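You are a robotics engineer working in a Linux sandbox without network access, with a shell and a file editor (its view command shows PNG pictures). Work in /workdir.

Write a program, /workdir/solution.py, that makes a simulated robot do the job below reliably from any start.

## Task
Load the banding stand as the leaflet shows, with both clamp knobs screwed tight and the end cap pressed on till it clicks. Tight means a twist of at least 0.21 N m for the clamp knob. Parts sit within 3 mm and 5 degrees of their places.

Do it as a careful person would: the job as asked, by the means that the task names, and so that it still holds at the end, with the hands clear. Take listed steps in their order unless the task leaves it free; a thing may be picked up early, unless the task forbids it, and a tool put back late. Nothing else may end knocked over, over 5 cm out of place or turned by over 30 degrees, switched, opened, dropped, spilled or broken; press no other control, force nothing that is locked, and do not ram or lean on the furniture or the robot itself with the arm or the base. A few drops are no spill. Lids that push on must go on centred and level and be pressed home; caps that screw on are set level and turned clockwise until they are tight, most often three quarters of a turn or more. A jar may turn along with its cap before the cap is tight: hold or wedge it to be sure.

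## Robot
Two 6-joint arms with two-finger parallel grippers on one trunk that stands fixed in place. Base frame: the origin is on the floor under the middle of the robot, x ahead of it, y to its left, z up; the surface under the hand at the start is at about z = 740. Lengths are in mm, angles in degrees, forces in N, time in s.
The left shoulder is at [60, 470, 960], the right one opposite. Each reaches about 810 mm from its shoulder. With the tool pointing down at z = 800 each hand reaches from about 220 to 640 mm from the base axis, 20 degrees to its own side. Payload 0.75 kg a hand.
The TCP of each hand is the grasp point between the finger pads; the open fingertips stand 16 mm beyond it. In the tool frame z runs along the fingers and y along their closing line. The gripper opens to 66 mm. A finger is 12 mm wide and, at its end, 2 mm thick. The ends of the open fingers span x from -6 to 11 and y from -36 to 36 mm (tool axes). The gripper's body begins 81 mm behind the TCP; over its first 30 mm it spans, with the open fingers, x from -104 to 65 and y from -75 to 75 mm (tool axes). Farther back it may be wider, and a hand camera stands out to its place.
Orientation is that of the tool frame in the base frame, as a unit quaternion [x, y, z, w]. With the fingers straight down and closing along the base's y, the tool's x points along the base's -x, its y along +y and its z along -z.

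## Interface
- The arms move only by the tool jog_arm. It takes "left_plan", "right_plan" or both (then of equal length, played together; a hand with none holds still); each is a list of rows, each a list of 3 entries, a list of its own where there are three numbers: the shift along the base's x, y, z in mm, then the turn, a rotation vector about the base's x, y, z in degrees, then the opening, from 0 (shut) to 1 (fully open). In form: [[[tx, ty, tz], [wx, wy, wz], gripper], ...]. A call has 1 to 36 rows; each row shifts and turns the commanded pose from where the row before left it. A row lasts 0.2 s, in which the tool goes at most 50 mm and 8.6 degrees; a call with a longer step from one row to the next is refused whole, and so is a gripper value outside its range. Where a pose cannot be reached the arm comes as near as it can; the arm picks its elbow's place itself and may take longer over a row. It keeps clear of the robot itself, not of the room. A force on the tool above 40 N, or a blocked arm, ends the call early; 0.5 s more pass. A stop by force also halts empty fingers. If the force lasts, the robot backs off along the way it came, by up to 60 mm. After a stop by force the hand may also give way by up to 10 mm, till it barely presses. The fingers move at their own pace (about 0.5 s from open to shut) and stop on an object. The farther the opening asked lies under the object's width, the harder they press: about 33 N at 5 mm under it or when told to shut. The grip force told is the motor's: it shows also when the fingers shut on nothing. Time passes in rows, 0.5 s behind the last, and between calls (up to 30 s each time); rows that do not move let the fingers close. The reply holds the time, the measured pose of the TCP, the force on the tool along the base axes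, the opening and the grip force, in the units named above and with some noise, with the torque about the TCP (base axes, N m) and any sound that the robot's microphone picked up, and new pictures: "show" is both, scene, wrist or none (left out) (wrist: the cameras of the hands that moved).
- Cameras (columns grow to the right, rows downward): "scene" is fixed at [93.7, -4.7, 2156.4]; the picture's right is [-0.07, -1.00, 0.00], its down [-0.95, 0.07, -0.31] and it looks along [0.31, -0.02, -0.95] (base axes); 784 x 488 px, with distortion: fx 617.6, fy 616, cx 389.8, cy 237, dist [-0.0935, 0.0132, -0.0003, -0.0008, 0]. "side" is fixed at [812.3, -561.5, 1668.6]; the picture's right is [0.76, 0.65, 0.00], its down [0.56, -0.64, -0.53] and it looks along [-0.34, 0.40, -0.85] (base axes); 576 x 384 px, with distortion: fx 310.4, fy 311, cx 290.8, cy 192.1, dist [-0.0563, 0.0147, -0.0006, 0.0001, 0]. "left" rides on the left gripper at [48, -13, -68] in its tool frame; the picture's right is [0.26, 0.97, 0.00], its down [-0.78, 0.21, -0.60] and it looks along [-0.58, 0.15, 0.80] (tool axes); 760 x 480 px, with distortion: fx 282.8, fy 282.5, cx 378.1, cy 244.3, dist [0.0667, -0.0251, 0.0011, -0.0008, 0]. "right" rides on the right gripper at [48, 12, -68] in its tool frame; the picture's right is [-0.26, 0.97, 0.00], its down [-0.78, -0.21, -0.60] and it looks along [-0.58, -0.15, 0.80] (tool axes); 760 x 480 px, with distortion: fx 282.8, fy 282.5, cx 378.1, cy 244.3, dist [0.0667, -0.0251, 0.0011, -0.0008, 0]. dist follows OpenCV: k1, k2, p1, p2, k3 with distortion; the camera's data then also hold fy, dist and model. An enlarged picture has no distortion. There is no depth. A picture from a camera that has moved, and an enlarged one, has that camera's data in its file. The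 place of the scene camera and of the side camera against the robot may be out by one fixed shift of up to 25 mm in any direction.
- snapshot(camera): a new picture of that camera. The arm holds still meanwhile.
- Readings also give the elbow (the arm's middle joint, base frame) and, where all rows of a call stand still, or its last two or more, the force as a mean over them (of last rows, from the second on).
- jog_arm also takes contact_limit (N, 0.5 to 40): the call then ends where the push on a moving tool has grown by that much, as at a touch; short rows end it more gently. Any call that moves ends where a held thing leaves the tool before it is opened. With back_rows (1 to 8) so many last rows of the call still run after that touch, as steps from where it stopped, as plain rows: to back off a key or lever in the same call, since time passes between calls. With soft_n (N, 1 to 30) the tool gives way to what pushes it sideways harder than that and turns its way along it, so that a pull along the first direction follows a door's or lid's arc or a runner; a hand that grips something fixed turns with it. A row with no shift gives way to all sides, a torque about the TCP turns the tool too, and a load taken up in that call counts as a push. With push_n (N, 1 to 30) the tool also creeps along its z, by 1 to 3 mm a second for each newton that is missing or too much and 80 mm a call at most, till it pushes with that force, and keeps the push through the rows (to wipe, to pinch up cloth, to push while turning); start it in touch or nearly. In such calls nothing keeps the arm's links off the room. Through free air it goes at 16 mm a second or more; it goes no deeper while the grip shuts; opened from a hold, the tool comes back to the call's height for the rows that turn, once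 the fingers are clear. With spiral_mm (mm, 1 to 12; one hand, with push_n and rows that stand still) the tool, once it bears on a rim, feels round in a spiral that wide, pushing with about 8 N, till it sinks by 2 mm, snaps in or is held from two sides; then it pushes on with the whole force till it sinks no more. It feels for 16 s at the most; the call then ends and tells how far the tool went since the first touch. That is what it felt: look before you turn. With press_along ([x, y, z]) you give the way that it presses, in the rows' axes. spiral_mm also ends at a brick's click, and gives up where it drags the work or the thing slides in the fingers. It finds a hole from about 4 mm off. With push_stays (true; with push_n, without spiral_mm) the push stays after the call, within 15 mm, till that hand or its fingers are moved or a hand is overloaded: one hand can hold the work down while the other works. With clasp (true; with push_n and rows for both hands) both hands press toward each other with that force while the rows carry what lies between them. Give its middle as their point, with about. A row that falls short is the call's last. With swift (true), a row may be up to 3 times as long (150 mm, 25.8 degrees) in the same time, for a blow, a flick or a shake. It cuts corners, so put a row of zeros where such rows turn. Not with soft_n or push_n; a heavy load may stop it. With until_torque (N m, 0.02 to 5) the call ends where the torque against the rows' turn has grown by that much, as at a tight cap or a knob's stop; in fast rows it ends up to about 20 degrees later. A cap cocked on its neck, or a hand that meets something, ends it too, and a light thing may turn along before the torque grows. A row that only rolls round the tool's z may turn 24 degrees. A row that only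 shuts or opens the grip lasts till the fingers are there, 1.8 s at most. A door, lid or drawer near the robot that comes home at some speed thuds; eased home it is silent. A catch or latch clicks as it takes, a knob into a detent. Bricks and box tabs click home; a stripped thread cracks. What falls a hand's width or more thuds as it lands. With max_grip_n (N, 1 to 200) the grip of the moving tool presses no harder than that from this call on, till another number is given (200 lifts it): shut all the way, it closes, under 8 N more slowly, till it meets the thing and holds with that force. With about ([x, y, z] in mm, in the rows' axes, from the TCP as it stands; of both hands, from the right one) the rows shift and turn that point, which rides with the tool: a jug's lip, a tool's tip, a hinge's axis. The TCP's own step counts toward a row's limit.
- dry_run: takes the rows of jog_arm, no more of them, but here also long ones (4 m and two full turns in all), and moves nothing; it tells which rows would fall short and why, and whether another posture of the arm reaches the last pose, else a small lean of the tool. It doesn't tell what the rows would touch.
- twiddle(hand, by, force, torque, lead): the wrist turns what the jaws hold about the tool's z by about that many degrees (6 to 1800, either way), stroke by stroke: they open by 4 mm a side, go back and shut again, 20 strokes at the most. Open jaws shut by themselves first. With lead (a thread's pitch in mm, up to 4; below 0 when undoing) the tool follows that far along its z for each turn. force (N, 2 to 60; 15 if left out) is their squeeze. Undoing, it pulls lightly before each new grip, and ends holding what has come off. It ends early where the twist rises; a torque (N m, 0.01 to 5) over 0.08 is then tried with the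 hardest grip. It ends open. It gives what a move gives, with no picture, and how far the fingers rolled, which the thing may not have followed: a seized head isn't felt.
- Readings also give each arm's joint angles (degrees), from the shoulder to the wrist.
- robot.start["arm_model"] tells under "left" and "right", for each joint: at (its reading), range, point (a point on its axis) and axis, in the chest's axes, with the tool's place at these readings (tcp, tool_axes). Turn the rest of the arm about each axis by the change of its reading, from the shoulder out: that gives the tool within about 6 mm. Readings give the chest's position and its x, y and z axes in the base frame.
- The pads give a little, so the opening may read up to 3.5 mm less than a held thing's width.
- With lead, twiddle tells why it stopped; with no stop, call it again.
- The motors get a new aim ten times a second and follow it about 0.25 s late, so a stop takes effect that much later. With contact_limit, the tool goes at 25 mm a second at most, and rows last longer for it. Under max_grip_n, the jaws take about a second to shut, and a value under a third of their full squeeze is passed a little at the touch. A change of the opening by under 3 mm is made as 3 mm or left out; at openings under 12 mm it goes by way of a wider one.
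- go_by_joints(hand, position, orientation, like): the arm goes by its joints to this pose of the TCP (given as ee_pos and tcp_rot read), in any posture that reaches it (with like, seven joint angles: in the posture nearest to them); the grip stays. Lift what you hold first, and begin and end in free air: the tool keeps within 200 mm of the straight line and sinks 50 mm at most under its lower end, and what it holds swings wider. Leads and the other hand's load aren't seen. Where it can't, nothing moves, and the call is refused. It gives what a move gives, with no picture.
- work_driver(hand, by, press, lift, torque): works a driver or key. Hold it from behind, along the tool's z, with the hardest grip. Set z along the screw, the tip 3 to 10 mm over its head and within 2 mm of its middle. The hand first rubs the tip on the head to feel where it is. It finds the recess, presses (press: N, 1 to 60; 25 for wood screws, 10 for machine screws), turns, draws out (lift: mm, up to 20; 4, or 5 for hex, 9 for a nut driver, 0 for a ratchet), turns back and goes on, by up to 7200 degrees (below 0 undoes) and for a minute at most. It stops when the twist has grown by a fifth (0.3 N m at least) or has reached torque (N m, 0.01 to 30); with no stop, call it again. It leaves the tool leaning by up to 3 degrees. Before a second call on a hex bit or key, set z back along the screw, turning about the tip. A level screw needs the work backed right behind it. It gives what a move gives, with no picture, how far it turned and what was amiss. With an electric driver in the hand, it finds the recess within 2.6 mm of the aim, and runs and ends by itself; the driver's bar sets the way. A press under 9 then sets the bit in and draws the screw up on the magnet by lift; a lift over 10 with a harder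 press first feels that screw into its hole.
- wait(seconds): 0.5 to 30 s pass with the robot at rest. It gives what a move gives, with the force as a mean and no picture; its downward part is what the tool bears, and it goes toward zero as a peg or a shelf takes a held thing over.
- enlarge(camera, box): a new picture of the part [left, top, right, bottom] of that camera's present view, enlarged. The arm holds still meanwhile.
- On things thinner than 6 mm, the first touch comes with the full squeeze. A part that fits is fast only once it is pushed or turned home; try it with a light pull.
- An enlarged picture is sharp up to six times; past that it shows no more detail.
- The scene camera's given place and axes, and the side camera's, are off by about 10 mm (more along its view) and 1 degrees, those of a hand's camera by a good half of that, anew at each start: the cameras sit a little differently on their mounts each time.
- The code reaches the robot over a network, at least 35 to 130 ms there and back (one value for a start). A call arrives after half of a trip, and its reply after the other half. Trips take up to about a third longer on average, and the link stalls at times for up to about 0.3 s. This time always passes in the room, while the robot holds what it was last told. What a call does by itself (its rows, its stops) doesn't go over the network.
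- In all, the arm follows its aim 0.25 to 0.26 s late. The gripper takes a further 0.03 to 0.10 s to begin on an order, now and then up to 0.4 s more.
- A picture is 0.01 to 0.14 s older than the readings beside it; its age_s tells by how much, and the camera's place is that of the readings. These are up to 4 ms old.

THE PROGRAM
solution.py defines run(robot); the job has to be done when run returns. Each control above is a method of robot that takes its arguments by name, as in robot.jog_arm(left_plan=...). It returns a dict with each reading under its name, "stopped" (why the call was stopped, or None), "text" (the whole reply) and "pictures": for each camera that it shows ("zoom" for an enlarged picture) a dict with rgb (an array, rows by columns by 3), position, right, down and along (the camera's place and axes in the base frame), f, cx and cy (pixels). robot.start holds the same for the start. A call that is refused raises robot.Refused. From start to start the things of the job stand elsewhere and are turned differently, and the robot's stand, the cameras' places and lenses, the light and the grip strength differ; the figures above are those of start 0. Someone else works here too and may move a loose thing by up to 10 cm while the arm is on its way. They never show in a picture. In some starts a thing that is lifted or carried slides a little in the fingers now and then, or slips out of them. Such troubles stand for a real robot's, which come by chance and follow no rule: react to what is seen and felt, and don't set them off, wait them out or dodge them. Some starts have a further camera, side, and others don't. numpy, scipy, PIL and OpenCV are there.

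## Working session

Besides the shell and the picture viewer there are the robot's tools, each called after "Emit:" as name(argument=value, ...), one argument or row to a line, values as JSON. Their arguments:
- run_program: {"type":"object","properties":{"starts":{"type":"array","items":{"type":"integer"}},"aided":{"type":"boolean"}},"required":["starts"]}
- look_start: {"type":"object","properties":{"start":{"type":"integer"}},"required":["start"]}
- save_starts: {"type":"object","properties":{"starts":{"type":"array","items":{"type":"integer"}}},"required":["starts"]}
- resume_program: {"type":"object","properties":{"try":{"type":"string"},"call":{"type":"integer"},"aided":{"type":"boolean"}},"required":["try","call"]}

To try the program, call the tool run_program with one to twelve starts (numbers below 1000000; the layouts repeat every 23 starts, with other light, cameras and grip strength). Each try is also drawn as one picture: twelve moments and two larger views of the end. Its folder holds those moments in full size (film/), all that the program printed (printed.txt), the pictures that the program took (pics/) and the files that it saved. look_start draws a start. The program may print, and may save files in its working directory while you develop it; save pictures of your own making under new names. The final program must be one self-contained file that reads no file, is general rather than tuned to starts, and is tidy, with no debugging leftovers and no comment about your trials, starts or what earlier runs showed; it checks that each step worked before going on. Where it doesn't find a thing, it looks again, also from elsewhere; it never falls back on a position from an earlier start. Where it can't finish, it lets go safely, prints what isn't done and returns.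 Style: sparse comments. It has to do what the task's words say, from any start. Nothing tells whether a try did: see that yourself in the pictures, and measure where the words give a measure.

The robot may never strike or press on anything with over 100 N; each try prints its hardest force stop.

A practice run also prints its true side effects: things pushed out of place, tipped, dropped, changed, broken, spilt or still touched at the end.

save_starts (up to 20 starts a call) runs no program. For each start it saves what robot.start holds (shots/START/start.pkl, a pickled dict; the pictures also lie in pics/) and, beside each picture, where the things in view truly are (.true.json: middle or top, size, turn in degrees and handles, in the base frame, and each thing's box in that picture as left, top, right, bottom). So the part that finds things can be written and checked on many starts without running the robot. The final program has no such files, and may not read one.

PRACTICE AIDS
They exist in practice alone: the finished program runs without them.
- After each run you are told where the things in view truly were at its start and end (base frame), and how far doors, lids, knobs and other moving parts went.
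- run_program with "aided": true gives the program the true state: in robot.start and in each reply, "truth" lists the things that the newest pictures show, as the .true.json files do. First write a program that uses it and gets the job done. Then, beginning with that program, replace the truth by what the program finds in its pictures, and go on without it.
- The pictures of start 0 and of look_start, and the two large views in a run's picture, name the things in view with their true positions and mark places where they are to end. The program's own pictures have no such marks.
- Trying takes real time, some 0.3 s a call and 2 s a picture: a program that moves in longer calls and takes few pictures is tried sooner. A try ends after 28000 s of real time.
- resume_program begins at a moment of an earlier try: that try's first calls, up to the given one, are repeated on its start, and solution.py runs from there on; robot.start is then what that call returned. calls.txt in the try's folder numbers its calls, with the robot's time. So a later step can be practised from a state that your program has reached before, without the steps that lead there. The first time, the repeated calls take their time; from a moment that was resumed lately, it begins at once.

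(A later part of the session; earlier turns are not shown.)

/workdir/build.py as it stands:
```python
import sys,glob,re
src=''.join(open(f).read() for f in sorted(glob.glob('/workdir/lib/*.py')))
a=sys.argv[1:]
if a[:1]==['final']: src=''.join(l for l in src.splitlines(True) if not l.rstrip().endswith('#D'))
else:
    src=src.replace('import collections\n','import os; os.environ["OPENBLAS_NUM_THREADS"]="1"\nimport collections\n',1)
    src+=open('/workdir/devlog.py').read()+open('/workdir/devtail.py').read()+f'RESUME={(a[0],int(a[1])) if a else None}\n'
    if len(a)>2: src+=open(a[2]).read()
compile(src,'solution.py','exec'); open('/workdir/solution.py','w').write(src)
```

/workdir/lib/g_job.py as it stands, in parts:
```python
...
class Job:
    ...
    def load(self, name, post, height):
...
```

```bash
cd /workdir && cat lib/e_scene.py lib/f_plan.py
```

```text
# ---------------------------------------------------------------- finding things

MAP_STEP = 4
FLAT = (30, 30, 0.3, 0.2, 0.2, 5)
LYING = (30, 30, 0.7, 3, 3, 10)
LOOSE = (30, 30, 2, 5, 5, 5)


def top_view(views, grid, feature):
    """Mean over the views of a picture feature at the points of a level grid."""
    total = weights = 0
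    for view in views:
        pixels = view.project(grid)
        weight = view.sample(view.clear_area, pixels) * (250 / np.linalg.norm(grid - view.pose[:3, 3], axis=-1)) ** 3
        total, weights = total + weight * feature(view, pixels), weights + weight
    return (total / (weights + 0.02)).astype(np.float32)


def tint(view, pixels):
    tones = view.sample(view.tones, pixels).astype(np.float32)
    return tones / tones.sum(-1, keepdims=True)


def busyness(view, pixels):
    """High where edges of several directions lie close together."""
    edges = view.edges.astype(np.float32) / 127
    amount = cv2.blur(np.linalg.norm(edges, axis=-1), (25, 25)) - np.linalg.norm(cv2.blur(edges, (25, 25)), axis=-1)
    return view.sample(amount, pixels)


def oddness_map(views):
    """From above: 0 where the bare table shows, up to 1 elsewhere."""
    grid, usual = table_grid(MAP_STEP, TABLE + 9), {}
    for view in views:
        pixels = view.project(grid[10:-15:4, 45:-45:4])
        usual.setdefault(view.arm, []).append(tint(view, pixels)[view.sample(view.clear_area, pixels)])
    for arm, tints in usual.items():
        tints = np.vstack(tints)
        usual[arm] = np.median(tints[tints[:, 1] >= np.median(tints[:, 1])], 0)
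    return top_view(views, grid, lambda v, p: np.minimum(np.linalg.norm(tint(v, p) - usual[v.arm], axis=-1) / 0.015, 1))


def find_slabs(views, wanted):
    """Finds plates as rectangles of another colour than the table's."""
    step, odd = MAP_STEP, oddness_map(views)
    grid = table_grid(step, TABLE + 9)
    ticks = np.arange(-46, 47) * step
    around = np.stack([*np.meshgrid(ticks, ticks, indexing="ij"), np.zeros((93, 93))], -1)
    found = []
    for kinds in wanted:
        shape, options = kinds[0], []
        for yaw in range(0, 180, 2):
            outside = (np.abs(apply(turn(z=-yaw), around)[..., :2]) - shape.half).max(-1)
            kernel = -np.sign(outside) * (np.abs(outside) < 14) + 0.1 * (outside < 0)
            score = cv2.filter2D(odd - 0.5, -1, kernel.astype(np.float32), borderType=cv2.BORDER_CONSTANT)
            for other in found:
                score[np.linalg.norm(grid - other.middle, axis=-1) < 150] = -1e9
            options.append((score.max(), *grid[np.unravel_index(score.argmax(), score.shape)][:2], yaw))
        _, x, y, yaw = max(options)
        near = best_views(views, np.array([x, y, TABLE]), 7)
        body = Body(shape, shift(x, y, TABLE) @ turn(z=yaw))
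        fit_outlines([(view, body) for view in near], [body.change], [6, 4, 2.5, 1.5])
        ways = [Body(way, body.pose @ turn(z=yaw)) for way in kinds for yaw in (0, 180)]
        found.append(max(ways, key=lambda way: sum(
            slide_to_edges(Body(pin, way.pose @ shift(*at)), best_views(views, apply(way.pose, at + pin.middle), 6), 3)
            * pin.height for pin, at in way.shape.pins)))
    return found


def overlap(body, other):
    return isinstance(other.shape, Round) and not other.held and other.tilt < 45 and \
        norm((body.middle - other.middle)[:2]) < 0.8 * (body.shape.radius + other.shape.radius)


class Scene:
    def __init__(self):
        self.stand = self.cluttered = None
        self.slabs, self.parts, self.loaded = [], [], []

    def bodies(self, without=None):
        return [body for body in self.slabs + self.parts if body is not without]

    def ground(self, points, margin=0.0):
        """Height of the table, board or plate under each point."""
        points = np.asarray(points, float)
        height = np.full(points.shape[:-1], TABLE)
        for slab in self.slabs:
            on = (np.abs(apply(inverse(slab.pose), points)[..., :2]) < slab.shape.half + margin).all(-1)
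            height = np.where(on, TABLE + slab.shape.height, height)
        return height

    def resting_poses(self, shape, spot, upset):
        """The ways a part can rest near a spot, each with the freedom to leave it in a fit."""
        def posed(rotation, floor):
            lowest = min(z * rotation[2, 2] - r * norm(rotation[2, :2]) for r, z in shape.profile)
            return shift(*spot[:2] - apply(rotation, shape.middle)[:2], floor - lowest) @ rotation

        ways = [np.eye(4)] + [turn(x=180)] * (upset and not shape.reversible)
        for floor in {float(self.ground(spot, margin)) for margin in (-8, 8)}:
            for way in ways:
                yield posed(way, floor), FLAT
            if shape.height > (0.9 if upset else 1.5) * shape.radius:
                for yaw in range(0, 180 if shape.reversible else 360, 12 if shape.height > 50 else 20):
                    yield posed(turn(z=yaw) @ turn(y=90), floor), LYING
            if upset and shape.radius > 20 and not shape.reversible:
                lean = 118 if shape.profile[0][0] == shape.radius else 62
                for yaw in range(0, 360, 20):
                    yield posed(turn(z=yaw) @ turn(y=lean), floor), LOOSE
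        for slab in self.slabs:
            local = apply(inverse(slab.pose), spot)[:2]
            beyond = local - np.clip(local, 8 - slab.shape.half, slab.shape.half - 8)
            if 0 < norm(beyond) < shape.radius + 14 + shape.height / 4:
                hinge = np.cross(UP, slab.pose[:3, :2] @ unit(beyond))
                for lean, way in itertools.product((9, 15, 22) if shape.radius > 20 else (18, 28, 38), ways):
                    yield posed(turn(*hinge * lean) @ way, TABLE), LOOSE

    def likely_spots(self, views, others, colour, bore, radius, height, around=None, reach=0.0):
        step = MAP_STEP
        grid = table_grid(step, TABLE + 3 + height)
        if around is not None:
            grid = grid[np.abs(grid[:, 0, 0] - around[0]) < reach][:, np.abs(grid[0, :, 1] - around[1]) < reach]
        score = top_view(views, grid, (lambda v, p: v.coloured(v.sample(v.hsv, p), colour)) if colour else busyness)
        out = np.hypot(*np.mgrid[-12:13, -12:13]) * step
        face, halo = (out < radius) & (out > bore - 6), np.abs(out - radius - 10) < 7
        score = cv2.filter2D(score, -1, face / face.sum() - 0.7 * halo / halo.sum())
        for other in others:
            if isinstance(other.shape, Round) and not other.held:
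                score[np.linalg.norm((grid - other.middle)[..., :2], axis=-1) < other.shape.radius + 5] = 0
        least = 0.2 * score.max()
        for _ in range(10 if colour in (None, BLACK) else 4):
            if score.max() <= max(least, 0.005):
                break
            spot = grid[np.unravel_index(score.argmax(), score.shape)]
            score[np.linalg.norm(grid - spot, axis=-1) < radius + 8] = 0
            yield spot

    def find(self, name, views, others, upset=False, **region):
        """The best match for a part that none of the other bodies explains, and its quality."""
        shape, trials, best = SHAPES[name], [], (None, 0.0)
        signs = [(shape.colour, shape.bore, shape.radius, min(shape.height, 40 if shape.colour else 20))]
        if name == "film reel":
            signs = signs * upset + [(CARDBOARD, 0, 22, shape.height)]
        for spot in [spot for sign in signs for spot in self.likely_spots(views, others, *sign, **region)]:
            near, poses = best_views(views, (spot + [*spot[:2], TABLE]) / 2, 5), []
            for pose, freedom in self.resting_poses(shape, spot, upset):
                body = Body(shape, pose, freedom, name)
                score = slide_to_edges(body, near, 9 + shape.extent / 4 if shape.colour else 21, others)
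                if not any(overlap(body, other) for other in others):
                    poses.append((score, body, near))
            trials += sorted(poses, key=lambda trial: -trial[0])[:3]
        for _, body, near in sorted(trials, key=lambda trial: -trial[0])[:5 if shape.colour else 10]:
            fit_outlines([(view, body) for view in near], [body.change], [2.5, 1.5, 1, 0.7], others)
            quality = match_quality(body, near, others) * (1.0 if body.tilt < 2 else 0.95)
            if quality > best[1]:
                best = body, quality
        return best

    def survey(self, arms, views):
        for arm in arms:
            own = [view for view in views if view.arm is arm]
            calibrate_lens(arm, own)
            arm.level = table_level(own)
        calibrate_by_colours(arms, views)
        self.slabs = find_slabs(views, [BOARDS, BOARDS, [STAND]])
        self.stand = self.slabs[-1]
        self.adjust(arms, views, [4, 3, 2, 1.2])
        self.cluttered = cv2.blur(oddness_map(views), (21, 21))
        self.take_stock(views, 0.55)
        self.adjust(arms, views, [1.2, 0.8, 0.6])
        self.take_stock(views, 0.5)

    def missing(self):
        names = list(SHAPES) + ["clamp knob"]
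        for part in self.parts + self.loaded:
            names.remove(part.name)
        return names

    def take_stock(self, views, least, upset=False):
        for name in self.missing():
            body, quality = self.find(name, views, self.bodies(), upset)
            if quality > least:
                self.parts.append(body)

    def confirm(self, body, views, reach, spread, least=0.4):
        """Corrects a body's pose from close views; tells whether it is there."""
        others, trials = self.bodies(body), []
        for slide in (False, True):
            trial = Body(body.shape, body.pose, spread, held=body.held)
            if slide:
                slide_to_edges(trial, views, reach, others, 0.75)
            fit_outlines([(view, trial) for view in views], [trial.change], [1.2, 0.8, 0.5, 0.4], others)
            trials.append((match_quality(trial, views, others) - 0.03 * slide, trial.pose))
        quality, pose = max(trials, key=lambda trial: trial[0])
        log("confirm", body.name, round(quality, 2), *step_between(body.pose, pose))  #D
        if quality > least:
            body.place(pose)
        return quality > least

    def free_spots(self, without):
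        grid = table_grid(MAP_STEP, TABLE)
        spots = grid[::8, ::8][self.cluttered[::8, ::8] < 0.45]
        spots = spots[(spots[:, 0] > 280) & (spots[:, 0] < 460) & (self.ground(spots, 45) == TABLE)]
        for part in self.parts:
            if part is not without:
                spots = spots[np.linalg.norm((spots - part.middle)[:, :2], axis=1) > part.shape.extent + 55]
        return spots

    def adjust(self, arms, views, reaches):
        """Fits the arms' errors and the poses of all things to all views at once."""
        pairs = [(view, body) for view in views for body in self.bodies()
                 if body in self.slabs or view.inside(view.project(body.middle))]
        pairs += [(view, Body(view.fingers, np.eye(4), held=True)) for view in views if view.fingers.width > 15]
        unknowns = [unknown for arm in arms for unknown in arm.errors]
        unknowns += [view.slack for view in views] + [body.change for body in self.bodies()]
        unknowns += [arm.eye for arm in arms if self.parts]
        fit_outlines(pairs, unknowns, reaches, self.parts)


# ---------------------------------------------------------------- planning

# width between the pads, height of the lowest fingertip corner over the part's underside, length in touch
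Grip = collections.namedtuple("Grip", "width low length")
GRIPS = {
    "brake disc": Grip(44, 1.3, 6), "keeper disc": Grip(58, 1.3, 6),
    "yellow hub": Grip(36.6, 10.5, 10), "green hub": Grip(36.6, 12, 17), "blue hub": Grip(58, 10, 14),
    "film reel": Grip(56, 70, 25), "paper roll": Grip(56, 7, 22),
    "guide roller": Grip(22, 74, 25), "spacer sleeve": Grip(22, 7, 22),
    "clamp knob": Grip(31.4, 3.5, 11), "end cap": Grip(18, 2.5, 9),
}
HAND_BOXES = np.array([[[-36, -75, -97], [32, 75, -81]], [[-42, -45, -200], [42, 45, -97]],
                       [[36, -28, -100], [66, 28, -62]], [[-104, -23, -135], [-30, 23, -99]]], float)
CARRIAGE = box((-24, 24), (0, 32), (-85, -62))
JAW_PLANES = [planes_of(piece) for piece in (FINGER, KNUCKLE, CARRIAGE)]
HAND_CORNERS = np.vstack([box(*limits.T) for limits in HAND_BOXES])
Hold = collections.namedtuple("Hold", "cost tool opening")
Transfer = collections.namedtuple("Transfer", "cost arm source target goal")


def grasp_pose(name, lean):
    """The tool in the part's frame, leaning so far from the part's axis."""
    grip, height = GRIPS[name], SHAPES[name].height
    pad = np.array([3.15 + 5.15 * math.sin(2 * lean * DEG), 0, 16 - grip.length / 6 - 4 * (60 < abs(lean) < 120)])
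    tool = turn(y=180 - lean) @ shift(*-pad)
    tips = apply(tool, FINGER[:2])[:, 2]
    if abs(lean) <= 60:
        return shift(z=grip.low - tips.min()) @ tool
    return shift(z=height / 2 if abs(lean) < 120 else height - 2 - tips.max()) @ tool


def distance_to_segment(points, a, b):
    along = np.clip((points - a) @ (b - a) / ((b - a) @ (b - a)), 0, 1)
    return np.linalg.norm(points - a - along[:, None] * (b - a), axis=1)


class Obstacles:
    """Tells how much room an arm has to spare."""

    def __init__(self, scene, without=None):
        self.scene = scene
        self.points = np.vstack([apply(body.pose, body.shape.skin(5.0)) for body in scene.bodies(without) if not body.held])
        self.leaflet = max([scene.stand.middle[0] + 170] + [p.middle[0] + 45 for p in scene.parts if not p.held])

    @staticmethod
    def hand_room(local, width):
        jaw = np.stack([local[:, 0], np.abs(local[:, 1]) - width / 2, local[:, 2]], 1)
        jaw = jaw[(np.abs(jaw - [0, 15, -35]) < [55, 45, 80]).all(1)]
        rooms = [(jaw @ planes[:, :3].T + planes[:, 3]).max(1).min(initial=30) - need
                 for planes, need in zip(JAW_PLANES, (1.5, 3, 4))]
        local = local[local[:, 2] < -30]
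        outside = np.maximum(HAND_BOXES[:, :1] - local, local - HAND_BOXES[:, 1:]).clip(0)
        return min(*rooms, math.sqrt((outside ** 2).sum(-1).min(initial=1200)) - 5)

    def room(self, arm, q, width, held=None):
        elbow, wrist, tool = arm.base() @ arm_frames(arm.side, q)
        points = self.points[np.abs(self.points[:, :2] - (tool[:2, 3] + wrist[:2, 3]) / 2).max(1) < 260]
        rooms = [self.hand_room(apply(inverse(tool), points), width),
                 distance_to_segment(points[::3], wrist[:3, 3], elbow[:3, 3]).min(initial=99) - 58]
        corners = apply(tool, HAND_CORNERS)
        tips = apply(tool, np.vstack([(np.vstack([FINGER, KNUCKLE]) + [0, width / 2, 0]) * [1, s, 1] for s in (-1, 1)]))
        rooms += [(corners[:, 2] - self.scene.ground(corners)).min() - 5,
                  20 * ((tips[:, 2] - self.scene.ground(tips)).min() - 0.2),
                  (self.leaflet + 0.15 * (corners[:, 2] - TABLE) - corners[:, 0])[corners[:, 2] < TABLE + 290].min(initial=99),
                  corners[corners[:, 2] < TABLE + 200, 0].min(initial=999) - 200]
        if held:
            local, shape = apply(inverse(tool @ held.pose), points), held.shape
            rooms.append(np.maximum(np.hypot(local[:, 0], local[:, 1]) - shape.radius,
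                                    np.abs(local[:, 2] - shape.height / 2) - shape.height / 2).min(initial=99) - 2)
            rim = apply(tool @ held.pose, np.vstack([ring(r, z, 20)[:, :3] for r, z in shape.profile]))
            rooms.append((rim[:, 2] - self.scene.ground(rim)).min() - 2)
        return min(rooms)

    def route(self, arm, goal):
        """A joint path to the goal, over the things in between."""
        def raised(q, height):
            tool = arm.forward(q)
            rise = max(0.0, height - tool[2, 3])
            straight = arm.solve(shift(z=rise) @ tool)
            if within_limits(straight) and np.abs(straight - q).max() < 60:
                return straight
            return q - np.array([0, 1, 0, 0, 0, 0]) * rise / norm((tool[:3, 3] - SHOULDER[arm.side])[:2]) / DEG

        start, width, options = arm.q, max(arm.width, arm.opening), []
        first, last = (self.room(arm, q, width, arm.held) for q in (start, goal))
        for height in TABLE + np.array([0, 70, 110, 150, 190, 230, 270, 320]):
            stops = [start, raised(start, height), raised(goal, height), goal]
            path = [q for a, b in zip(stops, stops[1:]) if np.abs(a - b).max() > 0.01 for q in swing(a, b)] or [goal]
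            fine = np.array([(a + b) / 2 if half else b for a, b in zip([start] + path, path) for half in (1, 0)])
            spare = math.inf
            for i, q in enumerate(fine):
                need = min(16, first - 2 + 3 * i, last - 2 + 3 * (len(fine) - 1 - i))
                spare = min(spare, self.room(arm, q, width, arm.held) - need)
                if spare < -12:
                    break
            if spare >= 0:
                return path
            options.append((spare, path))
        spare, path = max(options, key=lambda option: option[0])
        if spare < -12:
            raise Trouble("no free way for the arm")
        return path


def posture_cost(q):
    return (max(0, 55 - q[2]) / 14) ** 2 + (max(0, 28 - q[4]) / 10) ** 2 + (q[3] / 80) ** 2 + (q[5] / 140) ** 4


def approach_poses(tool, part):
    """Where the hand stops on its way to a grasp: for a first look, and just clear of the part."""
    axis = part.pose[:3, 2] * np.sign(part.pose[2, 2])
    axis = axis if axis[2] > 0.6 else unit(UP - tool[2, 1] * tool[:3, 1])
    top = max((apply(part.pose, ring(r, z, 20)[:, :3]) @ axis).max() for r, z in part.shape.profile)
    near = shift(*axis * (top - (apply(tool, FINGER[:2]) @ axis).min() + 3)) @ tool @ shift(z=-8)
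    return [shift(z=10) @ near @ shift(z=-55), near]


def best_hold(arm, obstacles, tools, passage, widths, extra=None):
    """The tool pose whose passage suits the arm best and leaves the most room."""
    rated, best = [], None
    for tool in tools:
        if tool[2, 2] > -0.55 or not within_limits(arm.solve(tool)):
            continue
        path = [arm.solve(pose) for pose in passage(tool)]
        if all(within_limits(q) for q in path) and np.abs(np.diff(path, axis=0)).max() < 45:
            lean = angle_between(tool[:3, 2], -UP)
            cost = max(map(posture_cost, path)) + ((lean - 15) / 28) ** 2 + (tool[2, 1] / 0.2) ** 2 + 2 * max(0, tool[2, 0])
            rated.append((cost, tool, path))
    for cost, tool, path in sorted(rated, key=lambda item: item[0]):
        for rank, width in enumerate(widths):
            if best and cost + 0.7 * rank >= best.cost:
                break
            room = math.inf
            for q in path[::-1]:
                room = min(room, obstacles.room(arm, q, width))
                if room < 0:
                    break
            else:
                total = cost + 0.7 * rank + 3 * math.exp(-room / 3) + (extra(arm, tool) if extra else 0)
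                if not best or total < best.cost:
                    best = Hold(total, tool, width)
    return best


def subdivided(poses, pace):
    out = poses[:1]
    for a, b in zip(poses, poses[1:]):
        count = max(1, math.ceil(norm(b[:3, 3] - a[:3, 3]) / pace))
        out += [shift(*(b - a)[:3, 3] * (i + 1) / count) @ a for i in range(count)]
    return out


class Place:
    """Where a part rests or is to rest; on a post, entry is the height it must come down from."""

    def __init__(self, name, pose, entry=None):
        self.part, self.entry, self.holds = Body(SHAPES[name], pose, FLAT, name), entry, {}

    def passage(self, tool):
        if self.entry is None:
            return subdivided(approach_poses(tool, self.part) + [tool], 30)
        above = shift(z=self.entry + 16) @ tool
        return subdivided([shift(z=8) @ above @ shift(z=-18), above, tool], 30)

    def hold_with(self, arm, obstacles, grasps):
        width, pose = GRIPS[self.part.name].width, self.part.pose
        widths = sorted({min(width + spare, FULL_OPENING) for spare in (14, 7)}, reverse=True)
        tools = [pose @ turn(z=yaw) @ grasp for grasp in grasps for yaw in range(0, 360, 10)]
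        return best_hold(arm, obstacles, tools, self.passage, widths)

    def hold(self, arm, obstacles, lean):
        if (arm, lean) not in self.holds:
            shape, grasp = self.part.shape, grasp_pose(self.part.name, lean)
            grasps = [grasp] + [turn_about(shape.middle, [180, 0, 0]) @ grasp] * (shape.reversible and self.part.tilt > 30)
            self.holds[arm, lean] = self.hold_with(arm, obstacles, grasps)
        return self.holds[arm, lean]


def plan_transfer(scene, arms, part, seat):
    """The first pick-and-place of the cheapest way to the seat, by way of the table where need be."""
    obstacles, shape = Obstacles(scene, part), part.shape
    upright = part.tilt < 50
    leans = [0, 10, 18, 25, 31, 37, 43]
    if not upright:
        leans += [49, 55, 70, 90, 110, 131, 137, -37, -43, -49, -55, -131, -137]
    skin = shape.skin(4.0)
    leans = [lean for lean in leans
             if Obstacles.hand_room(apply(inverse(grasp_pose(part.name, lean)), skin), GRIPS[part.name].width + 7) > -0.5]

    @functools.cache
    def transfer(a, b):
        options = []
        for arm, lean in itertools.product(arms, leans):
            ends = [a, b] if b is not seat else [b, a]
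            if all(end.hold(arm, obstacles, lean) for end in ends):
                source, target = a.hold(arm, obstacles, lean), b.hold(arm, obstacles, lean)
                options.append(Transfer(source.cost + target.cost + 2, arm, source, target, b))
        return min(options, key=lambda option: option.cost, default=None)

    def cheapest(chains):
        rated = [(sum(transfer(*leg).cost for leg in zip(chain, chain[1:])), transfer(*chain[:2]))
                 for chain in chains if all(transfer(*leg) for leg in zip(chain, chain[1:]))]
        return min(rated, key=lambda item: item[0], default=(math.inf, None))

    def spots_near(*wishes):
        spots = scene.free_spots(part)
        return spots[sorted({np.linalg.norm(spots[:, :2] - wish, axis=1).argmin() for wish in wishes if len(spots)})]

    start = Place(part.name, part.pose)
    chains = [[start, seat]]
    if cheapest(chains)[0] > 7:
        side = np.sign(part.middle[1])
        stands = [Place(part.name, shift(*spot)) for spot in spots_near((340, 0), (300, 70), (300, -70), (370, 300 * side))]
        chains += [[start, stand, seat] for stand in stands]
        if cheapest(chains)[0] > 16:
            stops = list(stands)
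            if not upright and shape.height > 0.9 * shape.radius:
                stops += [Place(part.name, shift(*spot + shape.radius * UP) @ turn(z=yaw) @ turn(y=90) @ shift(*-shape.middle))
                          for spot in spots_near((380, 230 * side)) for yaw in range(0, 180 if shape.reversible else 360, 30)]
            chains += [[start, stop, stand, seat] for stop in stops for stand in stands if stop is not stand]
            chains += [[start, stop, seat] for stop in stops]
    cost, first = cheapest(chains)
    if first is None:
        raise Trouble(f"no way to grasp the {part.name}")
    log("plan", part.name, first.arm.side, round(cost, 1), "direct" if first.goal is seat else first.goal.part.middle, "tilt", round(part.tilt), *[(round(h.cost, 1), round(angle_between(h.tool[:3, 2], -UP)), first.arm.solve(h.tool).round().astype(int).tolist()) for h in (first.source, first.target)])  #D
    return first
```

```bash
cd /workdir && cat lib/g_job.py; cat mont.py; ls runs; cat start0/pics/000_scene*.json | head -c 3000
```

```text
# ---------------------------------------------------------------- the job

TALL, MIDDLE, SHORT = range(3)
# the leaflet's steps: part, post, height of its underside over the plate
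LEAFLET = [
    ("spacer sleeve", SHORT, 0), ("brake disc", TALL, 0),
    ("green hub", SHORT, 30), ("yellow hub", TALL, 8),
    ("paper roll", SHORT, 38), ("film reel", TALL, 16),
    ("guide roller", MIDDLE, 0), ("keeper disc", SHORT, 68), ("blue hub", TALL, 100),
    ("end cap", MIDDLE, 101), ("clamp knob", SHORT, 76), ("clamp knob", TALL, 124),
]
# poses of the left hand (point, azimuth, lean); the right hand takes their mirror images
PARK = (250, 400, 1050), 0, 0
SURVEY = [
    ((330, 330, 1100), 0, 10), ((310, 70, 1100), -15, 14), ((400, 110, 1050), -65, 25), ((410, 40, 980), -20, 3),
    ((500, 190, 970), 10, -3), ((400, 180, 1050), 70, 10), ((420, 250, 1010), 35, 30), ((430, 350, 970), -10, 0),
    ((560, 340, 980), 0, -3), ((520, 500, 1000), 5, 0), ((480, 430, 1050), -85, 28), ((570, 370, 975), -140, 0),
    ((480, 200, 980), -150, 5),
]


def mirrored(arm, point, azimuth, lean):
    sign = 1 if arm.side == "left" else -1
    return tool_pose(np.multiply(point, [1, sign, 1]), sign * azimuth, lean)


class Job:
    def __init__(self, robot):
        self.arms = [Arm(robot, side) for side in SHOULDER]
        self.scene = Scene()

    # ------------------------------------------------------------ getting about

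    def go(self, arm, tool, rest=1):
        for other in self.arms:
            if other is not arm:
                self.park(other)
        goal = arm.solve(tool)
        if goal is None:
            raise Trouble("a pose is out of reach")
        arm.move(Obstacles(self.scene).route(arm, goal), rest)

    def park(self, arm):
        goal = arm.solve(mirrored(arm, *PARK))
        if np.abs(goal - arm.q).max() > 12:
            arm.move(Obstacles(self.scene).route(arm, goal) if self.scene.stand else swing(arm.q, goal))

    # ------------------------------------------------------------ looking

    def overview(self, offset=(0, 0, 0)):
        views = []
        for arm in self.arms:
            for other in self.arms:
                self.park(other)
            for pose, opening in zip(SURVEY, itertools.cycle((66, 0, 66, 25))):
                goal = arm.solve(shift(*offset) @ mirrored(arm, *pose))
                if within_limits(goal):
                    arm.opening = opening
                    arm.move(swing(arm.q, goal), rest=2)
                    views.append(arm.look())
        return views

    def close_views(self, point, distance):
        """Pictures of a point from three sides."""
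        arm = min(self.arms, key=lambda arm: norm(point - SHOULDER[arm.side]))
        obstacles, views = Obstacles(self.scene), []
        arm.opening = FULL_OPENING
        for aside in (-50, 0, 50):
            azimuth = heading(point - SHOULDER[arm.side]) + aside
            for further, lean in itertools.product((0, 40, 90), (0, 10, 20, 30, 40)):
                tool = tool_pose(point, azimuth, lean) @ shift(0.2 * distance - 20, 0, -distance - further)
                q = arm.solve(tool)
                if within_limits(q) and obstacles.room(arm, q, FULL_OPENING) > 18:
                    self.go(arm, tool)
                    views.append(arm.look())
                    break
        return views

    def look_for(self, name, around, reach):
        """Seeks a part near a point, at first from afar if the reach is wide."""
        scene = self.scene
        for distance in (230, 130) if reach > 40 else (130,):
            views = self.close_views(around, distance)
            body, quality = scene.find(name, views, scene.bodies(), True, around=around, reach=reach) if views else (None, 0)
            log("look_for", name, distance, round(quality, 2), body and (body.middle, round(body.tilt)))  #D
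            if quality < 0.2:
                return False
            around, reach = body.middle, 40
        if quality > 0.4:
            scene.parts.append(body)
        return quality > 0.4

    def find_missing(self, views=None):
        scene = self.scene
        for offset in ((0, 0, 0), (-70, 40, 10), (40, -40, 0)):
            if not scene.missing():
                return
            if views is None:
                views = self.overview(offset)
                scene.take_stock(views, 0.55, True)
            for name in scene.missing():
                refuted = []
                for _ in range(3):
                    guess, quality = scene.find(name, views, scene.bodies() + refuted, True)
                    if quality < 0.1 or self.look_for(name, guess.middle, 40):
                        break
                    refuted.append(guess)
            views = None

    # ------------------------------------------------------------ handling

    def check_resting(self, part, view):
        spread = (2, 2, 0.6, 0.3, 0.3, 3) if part.tilt < 3 else (2, 2, 0.8, 2, 2, 3)
        if not self.scene.confirm(part, [view], 7, spread, 0.3):
            self.scene.parts.remove(part)
            self.last_seen = part.middle
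            raise Trouble(f"the {part.name} is not where it was")

    def check_held(self, arm, view):
        part, spread = arm.held, (3, 0.6, 3, 1.5, 6, 1.5)
        if self.scene.confirm(part, [view], 7, spread, 0.5):
            return
        trials = [Body(part.shape, turn_about([3, 0, 10], [0, pitch, 0]) @ part.pose, held=True) for pitch in range(-40, 41, 4)]
        part.place(max(trials, key=lambda trial: slide_to_edges(trial, [view], 14, (), 0.75)).pose)
        if not self.scene.confirm(part, [view], 2, spread, 0.25):
            raise Trouble(f"the {part.name} cannot be made out in the fingers")

    def pick(self, arm, part, hold):
        arm.opening = FULL_OPENING
        planned, tool = part.pose, hold.tool
        for stage in (0, 1):
            pose = approach_poses(tool, part)[stage]
            if stage:
                arm.opening = hold.opening
                arm.move(arm.line(pose), rest=2)
            else:
                self.go(arm, pose)
            self.check_resting(part, arm.look())
            tool = shift(*part.middle) @ turn(*aligning(planned[:3, 2], part.pose[:3, 2])) \
                @ shift(*-apply(planned, part.shape.middle)) @ hold.tool
        above = approach_poses(tool, part)[1] @ shift(z=8)
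        arm.follow(arm.line(above, 8) + arm.line(shift(z=0.5) @ tool, 8, above), contact_limit=14)
        for _ in range(3):
            error = arm.tool[:3, 3] - tool[:3, 3]
            log("pick err", error, arm.force)  #D
            if abs(error[2]) < 1.3 and norm(error) < 2.4:
                break
            arm.follow(arm.run_up(tool), contact_limit=14)
        if norm(arm.tool[:3, 3] - tool[:3, 3]) > 4:
            raise Trouble(f"the fingers do not get round the {part.name}")
        arm.grip(0)
        log("width", arm.width, GRIPS[part.name].width)  #D
        if not -5 < arm.width - GRIPS[part.name].width < 3:
            raise Trouble(f"the fingers missed the {part.name}")
        lifted = shift(*unit((above - tool)[:3, 3]) * 32) @ arm.tool
        part.place(inverse(arm.tool) @ part.pose)
        part.place(shift(y=-part.middle[1]) @ part.pose)
        arm.held, part.held = part, True
        arm.move(arm.line(lifted, 8), rest=1)
        self.check_held(arm, arm.look())

    def tool_for(self, arm, pose, like):
        """The tool pose that brings the held part onto a pose's axis, turned about it like the given one."""
        part = arm.held
        axis = (like @ part.pose)[:3, 2]
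        wanted = pose[:3, 2] * (-1 if part.shape.reversible and axis @ pose[:3, 2] < 0 else 1)
        tool = turn(*aligning(axis, wanted)) @ like
        return shift(*apply(pose, part.shape.middle) - apply(tool, part.middle)) @ tool

    def let_go(self, arm, opening):
        part, arm.held = arm.held, None
        part.held = False
        part.place(arm.tool @ part.pose, FLAT)
        if part.shape.reversible and part.tilt > 90:
            part.place(part.pose @ turn_about(part.shape.middle, [180, 0, 0]))
        arm.grip(opening)
        return part

    def put_down(self, arm, place, hold):
        self.go(arm, shift(z=28) @ self.tool_for(arm, place.part.pose, hold.tool))
        self.check_held(arm, arm.look())
        tool = self.tool_for(arm, place.part.pose, hold.tool)
        arm.move(arm.line(shift(z=8) @ tool, 10))
        arm.follow(arm.line(shift(z=-1) @ tool, 4), touching=True)
        log("put", *step_between(tool, arm.tool), arm.force)  #D
        part = self.let_go(arm, hold.opening)
        part.place(shift(*(part.middle - place.part.middle)[:2]) @ place.part.pose)
        arm.move(arm.line(shift(z=8) @ approach_poses(arm.tool, part)[1], 10))

    def post_top(self, post):
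        pin, at = STAND.pins[post]
        return apply(self.scene.stand.pose, at + pin.height * UP)

    def aim_at_post(self, arm, post, view):
        """Where the post's top is, as this arm sees it from here."""
        scene = self.scene
        if not scene.confirm(scene.stand, [view], 8, (1.5, 1.5, 0.4, 0.02, 0.02, 0.5), 0.3):
            raise Trouble("the stand is not where it was")
        pin, at = STAND.pins[post]
        tip = Round([(r, max(z - pin.height + 25, 0)) for r, z in pin.profile])
        body = Body(tip, shift(*self.post_top(post) - 25 * UP), (0.7, 0.7, 0.4, 0.01, 0.01, 0.01))
        others = [Body(shape, scene.stand.pose @ shift(*at)) for shape, at in scene.stand.shape.pins[3:]] + [arm.held] * bool(arm.held)
        close = arm.magnify(view, body.middle, 3)
        fit_outlines([(close, body)], [body.change], [0.7, 0.5, 0.3, 0.25], others)
        log("tip", body.change.x[:3], round(match_quality(body, [close], others), 2))  #D
        return body.middle + 12.5 * UP

    def home_in(self, arm, tool, point, tolerance):
        """Brings a point of the tool frame to where it is at the given tool pose."""
        for attempt in range(7):
            arm.move(arm.run_up(tool))
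            error = apply(arm.tool, point) - apply(tool, point)
            log("home", error)  #D
            if norm(error[:2]) < tolerance + 0.08 * attempt:
                return

    def lower(self, arm, tool, pace, limit=None):
        """Goes down towards a pose; returns how far the hand stays above it."""
        arm.follow(arm.line(tool, pace), touching=True, **({"contact_limit": limit} if limit else {}))
        log("lower", *step_between(tool, arm.tool), arm.force, arm.width)  #D
        return arm.tool[2, 3] - tool[2, 3]

    def thread_on(self, arm, post, seat, hold):
        """Gets the held part's bore over the top of a post."""
        part = arm.held
        for attempt in range(5):
            hover = seat.passage(self.tool_for(arm, seat.part.pose, hold.tool))[0]
            if attempt:
                arm.move(arm.line(shift(z=14) @ arm.tool, 7))
                arm.move(arm.line(hover), rest=1)
            else:
                self.go(arm, hover)
            view = arm.look()
            self.check_held(arm, view)
            top = self.aim_at_post(arm, post, view)
            tool = self.tool_for(arm, shift(*top + 3 * UP), hold.tool)
            self.home_in(arm, tool, apply(inverse(tool), top + 3 * UP), 1.2 if part.shape.bore > 5 else 0.45)
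            depth = 5
            if self.lower(arm, shift(z=tool[2, 3] - 3 - depth - arm.tool[2, 3]) @ arm.tool, 3) < depth - 2.5:
                return top
        raise Trouble(f"the {part.name} does not go onto its post")

    def mount(self, arm, post, seat, hold):
        scene, part = self.scene, arm.held
        top = self.thread_on(arm, post, seat, hold)
        checkpoint(self, "on " + part.name, locals())  #D
        tool = self.tool_for(arm, shift(*top - seat.entry * UP), hold.tool)
        for _ in range(4):
            if self.lower(arm, shift(z=-0.5) @ tool, 10, 14) < 2.5:
                break
        else:
            raise Trouble(f"the {part.name} sticks on its post")
        self.let_go(arm, hold.opening)
        far, near = approach_poses(arm.tool, part)
        arm.move(arm.line(near, 10) + arm.line(far, 20, near), rest=1)
        if not scene.confirm(part, [arm.look()], 3, (1, 1, 2, 1, 1, 1), 0.25):
            log("NOT SEEN on post")  #D
        log("seated", part.pose[:3, 3] - (top - seat.entry * UP), part.tilt)  #D
        self.count_as_loaded(part, post, seat)

    def count_as_loaded(self, part, post, seat):
        scene, (pin, at) = self.scene, STAND.pins[post]
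        scene.parts.remove(part)
        scene.loaded.append(part)
        scene.stand.shape = scene.stand.shape.with_pin(part.shape, at + (pin.height - seat.entry) * UP)

    def load(self, name, post, height):
        scene = self.scene
        for _ in range(6):
            pin, at = STAND.pins[post]
            seat = Place(name, shift(*apply(scene.stand.pose, at + height * UP)), pin.height - height)
            part = min((part for part in scene.parts if part.name == name), key=lambda part: part.middle[1])
            step = plan_transfer(scene, self.arms, part, seat)
            self.pick(step.arm, part, step.source)
            if step.goal is seat:
                return self.mount(step.arm, post, seat, step.target)
            self.put_down(step.arm, step.goal, step.target)

    def work(self):
        if not self.scene.stand:
            views = self.overview()
            self.scene.survey(self.arms, views)
            log("survey", self.scene.missing())  #D
            self.find_missing(views)
            del views
        for step in LEAFLET[len(self.scene.loaded):]:
            checkpoint(self, step[0])  #D
            self.load(*step)


def run(robot):
    Job(robot).work()
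import sys,glob,numpy as np,cv2
from PIL import Image
from devlog import load
def mont(ims,cols,out='/workdir/v/a.png',scale=1):
    ims=[cv2.resize(i,None,fx=scale,fy=scale,interpolation=cv2.INTER_AREA) if scale!=1 else i for i in ims]
    ims=[i if i.ndim==3 else np.dstack([i]*3) for i in ims]
    w=max(i.shape[1] for i in ims);h=max(i.shape[0] for i in ims)
    M=np.zeros((h*((len(ims)+cols-1)//cols),w*cols,3),np.uint8)
    for k,i in enumerate(ims): M[k//cols*h:k//cols*h+i.shape[0],k%cols*w:k%cols*w+i.shape[1]]=i
    Image.fromarray(M).save(out)
if __name__=='__main__':
    d,a,b,sl,cols,sc=sys.argv[1:7]; ims=[]
    for f in sorted(glob.glob(d+'/log/*')):
        n=int(f[-8:-4])
        if int(a)<=n<=int(b):
            for c,p in load(f)[2]['pictures'].items():
                im=np.ascontiguousarray(p['rgb'] if c in('scene','side') else p['rgb'][::-1,::-1]); cv2.putText(im,f'{n}{c[0]}',(5,470),0,1.3,(255,0,255),3); ims.append(im)
    print(len(ims)); mont(eval('ims['+sl+']'),int(cols),scale=float(sc))
002_start0
003_start1
004_start1
004_start2
004_start7
005_start7
006_start7
008_start0
009_start1
009_start10
009_start2
009_start3
009_start4
009_start5
009_start6
009_start8
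009_start9
{"position": [93.7, -4.7, 2156.4], "right": [-0.0691, -0.9976, 0.0], "down": [-0.9484, 0.0657, -0.31], "along": [0.3093, -0.0214, -0.9507], "f": 617.6, "cx": 389.8, "cy": 237.0, "fy": 616.0, "dist": [-0.0935, 0.0132, -0.0003, -0.0008, 0], "model": "radial", "age_s": 0.059}
```

View /workdir/start0/pics/000_scene.png

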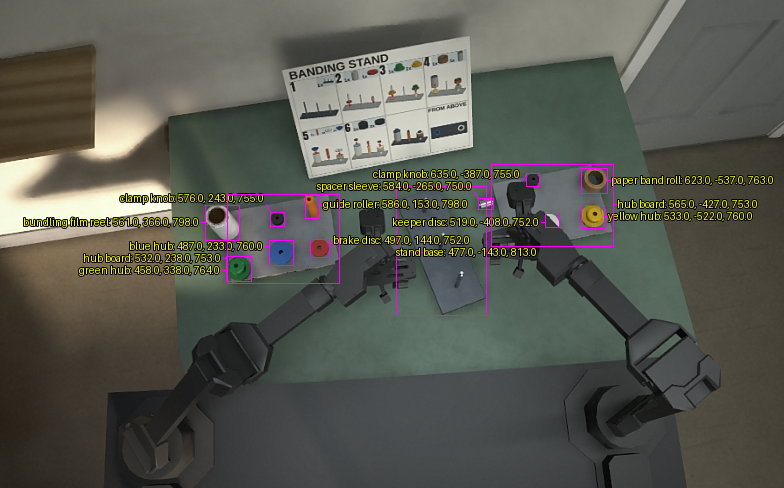

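```bash
cd /workdir && python build.py && wc solution.py
```

```text
 1614  9048 75522 solution.py
```

Emit:
run_program(
  starts=[4],
  aided=true,
)

```text
start 4: the program ran to its end; ended at 137 s after 75 calls; force stops 0; side effects: band spacer is still touched; picture: runs/010_start4/film.png
truly, at the start (base frame, mm): stand base middle [526.0, -133.0, 813.0], turned -95.0 degrees; brake disc middle [500.0, 107.0, 752.0], turned -94.0 degrees; yellow hub middle [411.0, -545.0, 760.0], turned -18.0 degrees; bundling film reel middle [659.0, 316.0, 795.0], turned 11.0 degrees; blue hub middle [506.0, 197.0, 760.0], turned -94.0 degrees; guide roller middle [590.0, 101.0, 798.0], turned -94.0 degrees; spacer sleeve middle [487.0, -573.0, 763.0], turned 10.0 degrees; green hub middle [520.0, 339.0, 762.0], turned -32.0 degrees; paper band roll middle [558.0, -533.0, 763.0], turned -162.0 degrees; keeper disc middle [414.0, -408.0, 752.0], turned 98.0 degrees; clamp knob middle [596.0, 191.0, 755.0], turned 86.0 degrees; clamp knob middle [416.0, -326.0, 755.0], turned -69.0 degrees; end cap middle [565.0, -403.0, 755.0], turned 87.0 degrees; hub board middle [489.0, -451.0, 753.0], turned -95.0 degrees; hub board middle [551.0, 194.0, 753.0], turned -94.0 degrees
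truly, at the end (base frame, mm): stand base middle [526.0, -133.0, 813.0], turned -95.0 degrees; brake disc middle [500.0, 107.0, 752.0], turned -94.0 degrees; yellow hub middle [411.0, -545.0, 760.0], turned -18.0 degrees; bundling film reel middle [659.0, 316.0, 795.0], turned 11.0 degrees; blue hub middle [506.0, 197.0, 760.0], turned -94.0 degrees; guide roller middle [590.0, 101.0, 798.0], turned -94.0 degrees; spacer sleeve middle [518.0, -233.0, 769.0], turned 62.0 degrees; green hub middle [520.0, 339.0, 762.0], turned -32.0 degrees; paper band roll middle [558.0, -533.0, 763.0], turned -162.0 degrees; keeper disc middle [414.0, -408.0, 752.0], turned 98.0 degrees; clamp knob middle [596.0, 191.0, 755.0], turned 86.0 degrees; clamp knob middle [416.0, -326.0, 755.0], turned -69.0 degrees; end cap middle [565.0, -403.0, 755.0], turned 87.0 degrees; hub board middle [489.0, -451.0, 753.0], turned -95.0 degrees; leaflet middle [784.0, -173.0, 873.0], turned -94.0 degrees; hub board middle [551.0, 194.0, 753.0], turned -94.0 degrees
ution.py", line 1535, in load
    return self.mount(step.arm, post, seat, step.target)
           ~~~~~~~~~~^^^^^^^^^^^^^^^^^^^^^^^^^^^^^^^^^^^
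  File "solution.py", line 1511, in mount
    raise Trouble(f"the {part.name} sticks on its post")
<run_path>.Trouble: the spacer sleeve sticks on its post
```

```bash
cd /workdir; cat runs/010_start4/out.txt; ls -la runs/010_start4; python mont.py runs/010_start4 56 80 : 2 0.8
```

```text
57 survey []
57 ==== CHECKPOINT spacer sleeve t None cpu 18
57 plan spacer sleeve right 2.4 direct tilt 0 (np.float64(0.2), 10, [-14, 31, 105, 1, 34, -5]) (np.float64(0.2), 10, [26, 41, 84, 4, 45, -16])
59 confirm spacer sleeve 0.81 [-0.1  0.1  0.1] [0. 0. 0.]
61 confirm spacer sleeve 0.88 [0.  0.1 0.3] [-0. -0.  0.]
62 pick err [-1.1  1.5 -0.2] [0.5 0.4 0.5]
63 width 19.5 22
65 confirm spacer sleeve 0.92 [ 0.9 -0.  -0.8] [ 0.   1.4 -0. ]
67 confirm spacer sleeve 0.9 [ 0. -0.  0.] [-0.  0.  0.]
67 confirm  0.65 [ 0.  -0.1  0.1] [-0.  -0.   0.1]
68 tip [0.3 0.2 0.1] 0.65
69 home [ 2.5 -2.6  0.4]
70 home [ 0.5 -0.2 -1.2]
71 lower [-0.1  0.   0.6] [-0.  -0.1  0. ] [1.6 0.2 1.3] 19.5
71 ==== CHECKPOINT on spacer sleeve t 130.2 cpu 19
72 lower [-0.8 -0.   3.2] [-0.1  0.2 -0. ] [-4.  -2.   5.9] 19.5
73 lower [-0.7 -0.   3.1] [-0.   0.1 -0. ] [-9.3 -3.8  8.9] 19.5
74 lower [-0.7 -0.   3.1] [-0.   0.1 -0. ] [-4.8 -2.6  8.5] 19.5
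75 lower [-0.7 -0.   3.1] [-0.   0.1 -0. ] [-4.4 -2.3  8.2] 19.5
75 Traceback (most recent call last):
  File "solution.py", line 1610, in run
    else: job.work()
          ~~~~~~~~^^
  File "solution.py", line 1547, in work
    self.load(*step)
    ~~~~~~~~~^^^^^^^
  File "solution.py", line 1535, in load
    return self.mount(step.arm, post, seat, step.target)
           ~~~~~~~~~~^^^^^^^^^^^^^^^^^^^^^^^^^^^^^^^^^^^
  File "solution.py", line 1511, in mount
    raise Trouble(f"the {part.name} sticks on its post")
<run_path>.Trouble: the spacer sleeve sticks on its post

total 1696
drwxr-xr-x  5 agent agent    4096 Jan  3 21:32 .
drwxr-xr-x 20 agent agent    4096 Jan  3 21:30 ..
-rw-r--r--  1 agent agent    1385 Jan  1  1970 calls.txt
-rw-r--r--  1 agent agent  195091 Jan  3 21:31 ck57.pkl
-rw-r--r--  1 agent agent  196853 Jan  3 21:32 ck71.pkl
drwxr-xr-x  2 agent agent    4096 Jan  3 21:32 film
-rw-r--r--  1 agent agent 1225315 Jan  1  1970 film.png
drwxr-xr-x  2 agent agent    4096 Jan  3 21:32 log
-rw-r--r--  1 agent agent    1515 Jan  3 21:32 out.txt
drwxr-xr-x  2 agent agent    4096 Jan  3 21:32 pics
-rw-r--r--  1 agent agent     301 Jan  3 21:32 printed.txt
-rw-r--r--  1 agent agent   75522 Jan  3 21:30 solution.py
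6
```

View /workdir/v/a.png

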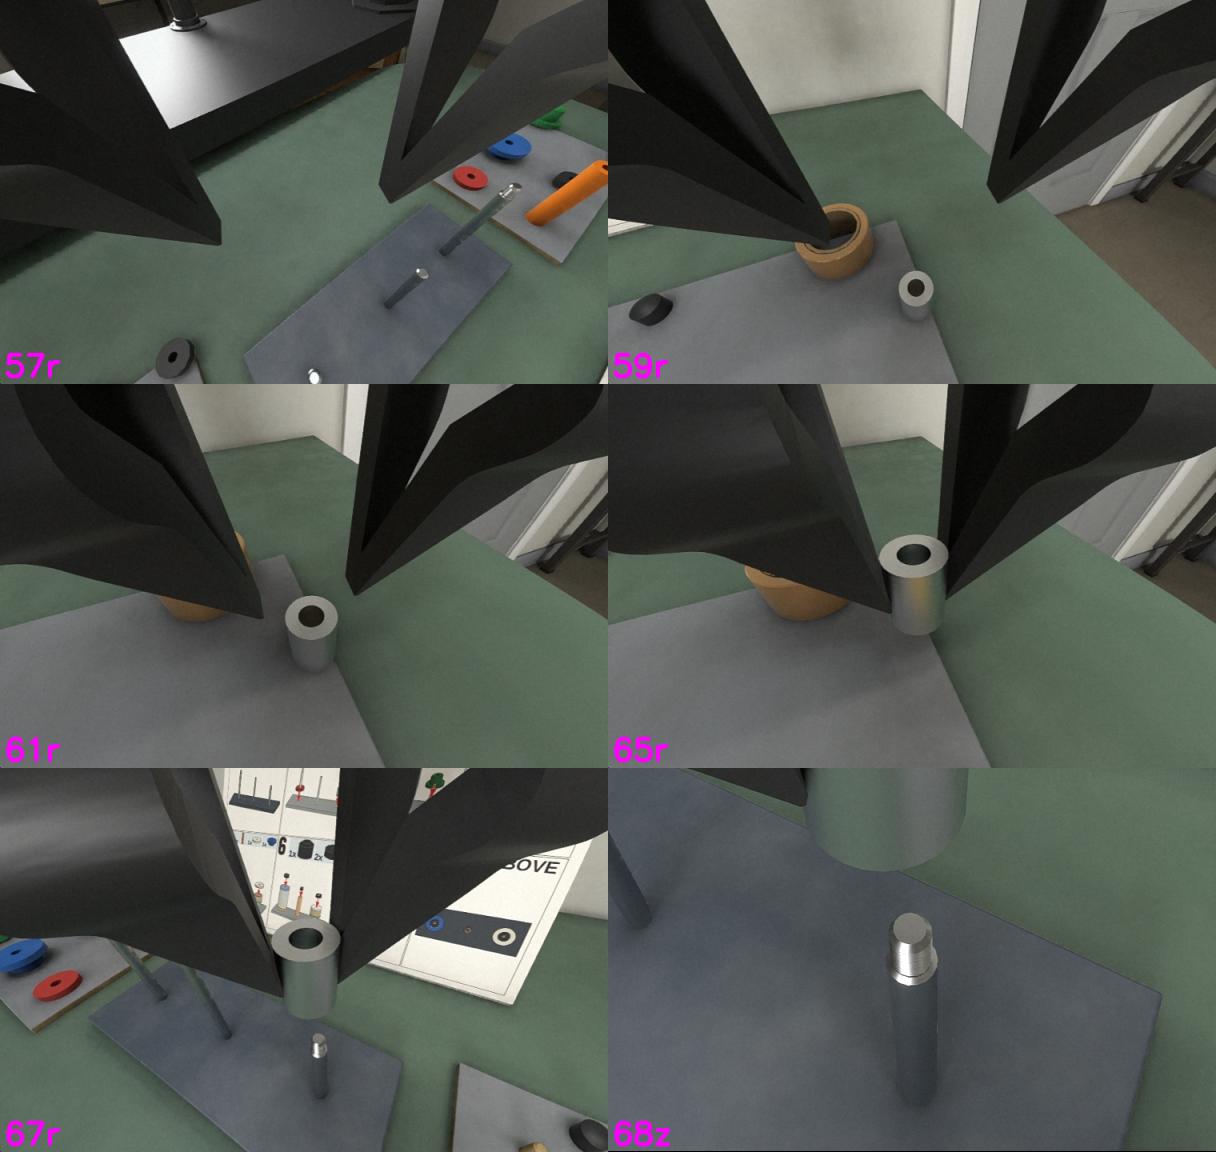

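```bash
cd /workdir && ls runs/010_start4/film; python - <<'E'
from dev import *
for n in range(62,76):
    nm,k,r=load(f'runs/010_start4/log/{n:04d}.pkl')
    if nm=='jog_arm': print(n,r['t'],len(k['right_plan']),r['right_ee_pos'],r['right_contact_force'],r['right_wrist_torque'],r['right_finger_force'])
print(r['text'])
E
```

```text
00_0s.png
01_13s.png
02_19s.png
03_31s.png
04_44s.png
05_57s.png
06_63s.png
07_75s.png
08_88s.png
09_122s.png
10_129s.png
11_137s.png
62 119.1 5 [489.2, -575.4, 772.3] [0.5, 0.4, 0.5] [-0.01, 0.08, 0.02] 0.1
63 120.1 1 [489.2, -575.9, 772.3] [-1.1, 0.5, 1.0] [0.01, -0.04, -0.02] 27.9
64 121.7 5 [490.1, -575.8, 803.9] [-0.5, -0.1, -2.5] [-0.09, -0.1, 0.03] 28.1
66 125.3 14 [515.7, -233.4, 905.0] [-5.4, -1.1, 0.8] [0.04, -0.09, 0.0] 28.1
69 127.3 5 [523.7, -236.5, 865.3] [0.3, 0.0, 1.0] [-0.09, 0.07, 0.0] 27.8
70 129.0 5 [521.8, -234.2, 863.8] [0.3, -0.2, 0.6] [-0.07, 0.03, 0.0] 28.1
71 130.2 3 [521.7, -234.3, 857.6] [1.6, 0.2, 1.3] [-0.02, 0.09, 0.02] 28.4
72 134.0 9 [521.2, -235.0, 779.4] [-4.0, -2.0, 5.9] [0.03, 0.03, -0.03] 28.2
73 134.8 1 [521.3, -235.0, 779.3] [-9.3, -3.8, 8.9] [0.04, -0.11, -0.03] 28.2
74 135.7 1 [521.3, -235.0, 779.3] [-4.8, -2.6, 8.5] [0.01, 0.02, -0.01] 27.7
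75 136.5 1 [521.3, -235.0, 779.3] [-4.4, -2.3, 8.2] [0.04, -0.02, -0.01] 27.3
t: 136.5
left_ee_pos: [254.0, 402.1, 1052.4]
left_tcp_rot: [-0.005, 1.0, 0.004, 0.002]
left_contact_force: [1.9, -0.8, 1.7]
left_mean force: [2.2, -0.75, 1.76]
left_wrist_torque: [0.0, 0.1, -0.01]
left_width: 65.9
left_finger_force: 0.1
left_joint angles: [19.9, -29.2, 0.0, 119.0, -0.5, 90.3, 20.4]
left_elbow: [-28.9, 501.9, 1251.0]
right_ee_pos: [521.3, -235.0, 779.3]
right_tcp_rot: [-0.285, 0.953, 0.058, 0.085]
right_contact_force: [-4.4, -2.3, 8.2]
right_mean force: [-5.06, -3.04, 8.96]
right_wrist_torque: [0.04, -0.02, -0.01]
right_width: 19.5
right_finger_force: 27.3
right_joint angles: [25.0, 40.0, 0.0, 86.1, 7.5, 43.6, -13.2]
right_elbow: [276.0, -368.9, 1152.2]
right joints allow a turn about the tool's z of: [180.0, -160.0]
chest position: [-0.1, -0.1, 960.0]
chest axes: [[1.0, 0.0, 0.0002], [0.0, 1.0, 0.0], [-0.0002, 0.0, 1.0]]
```

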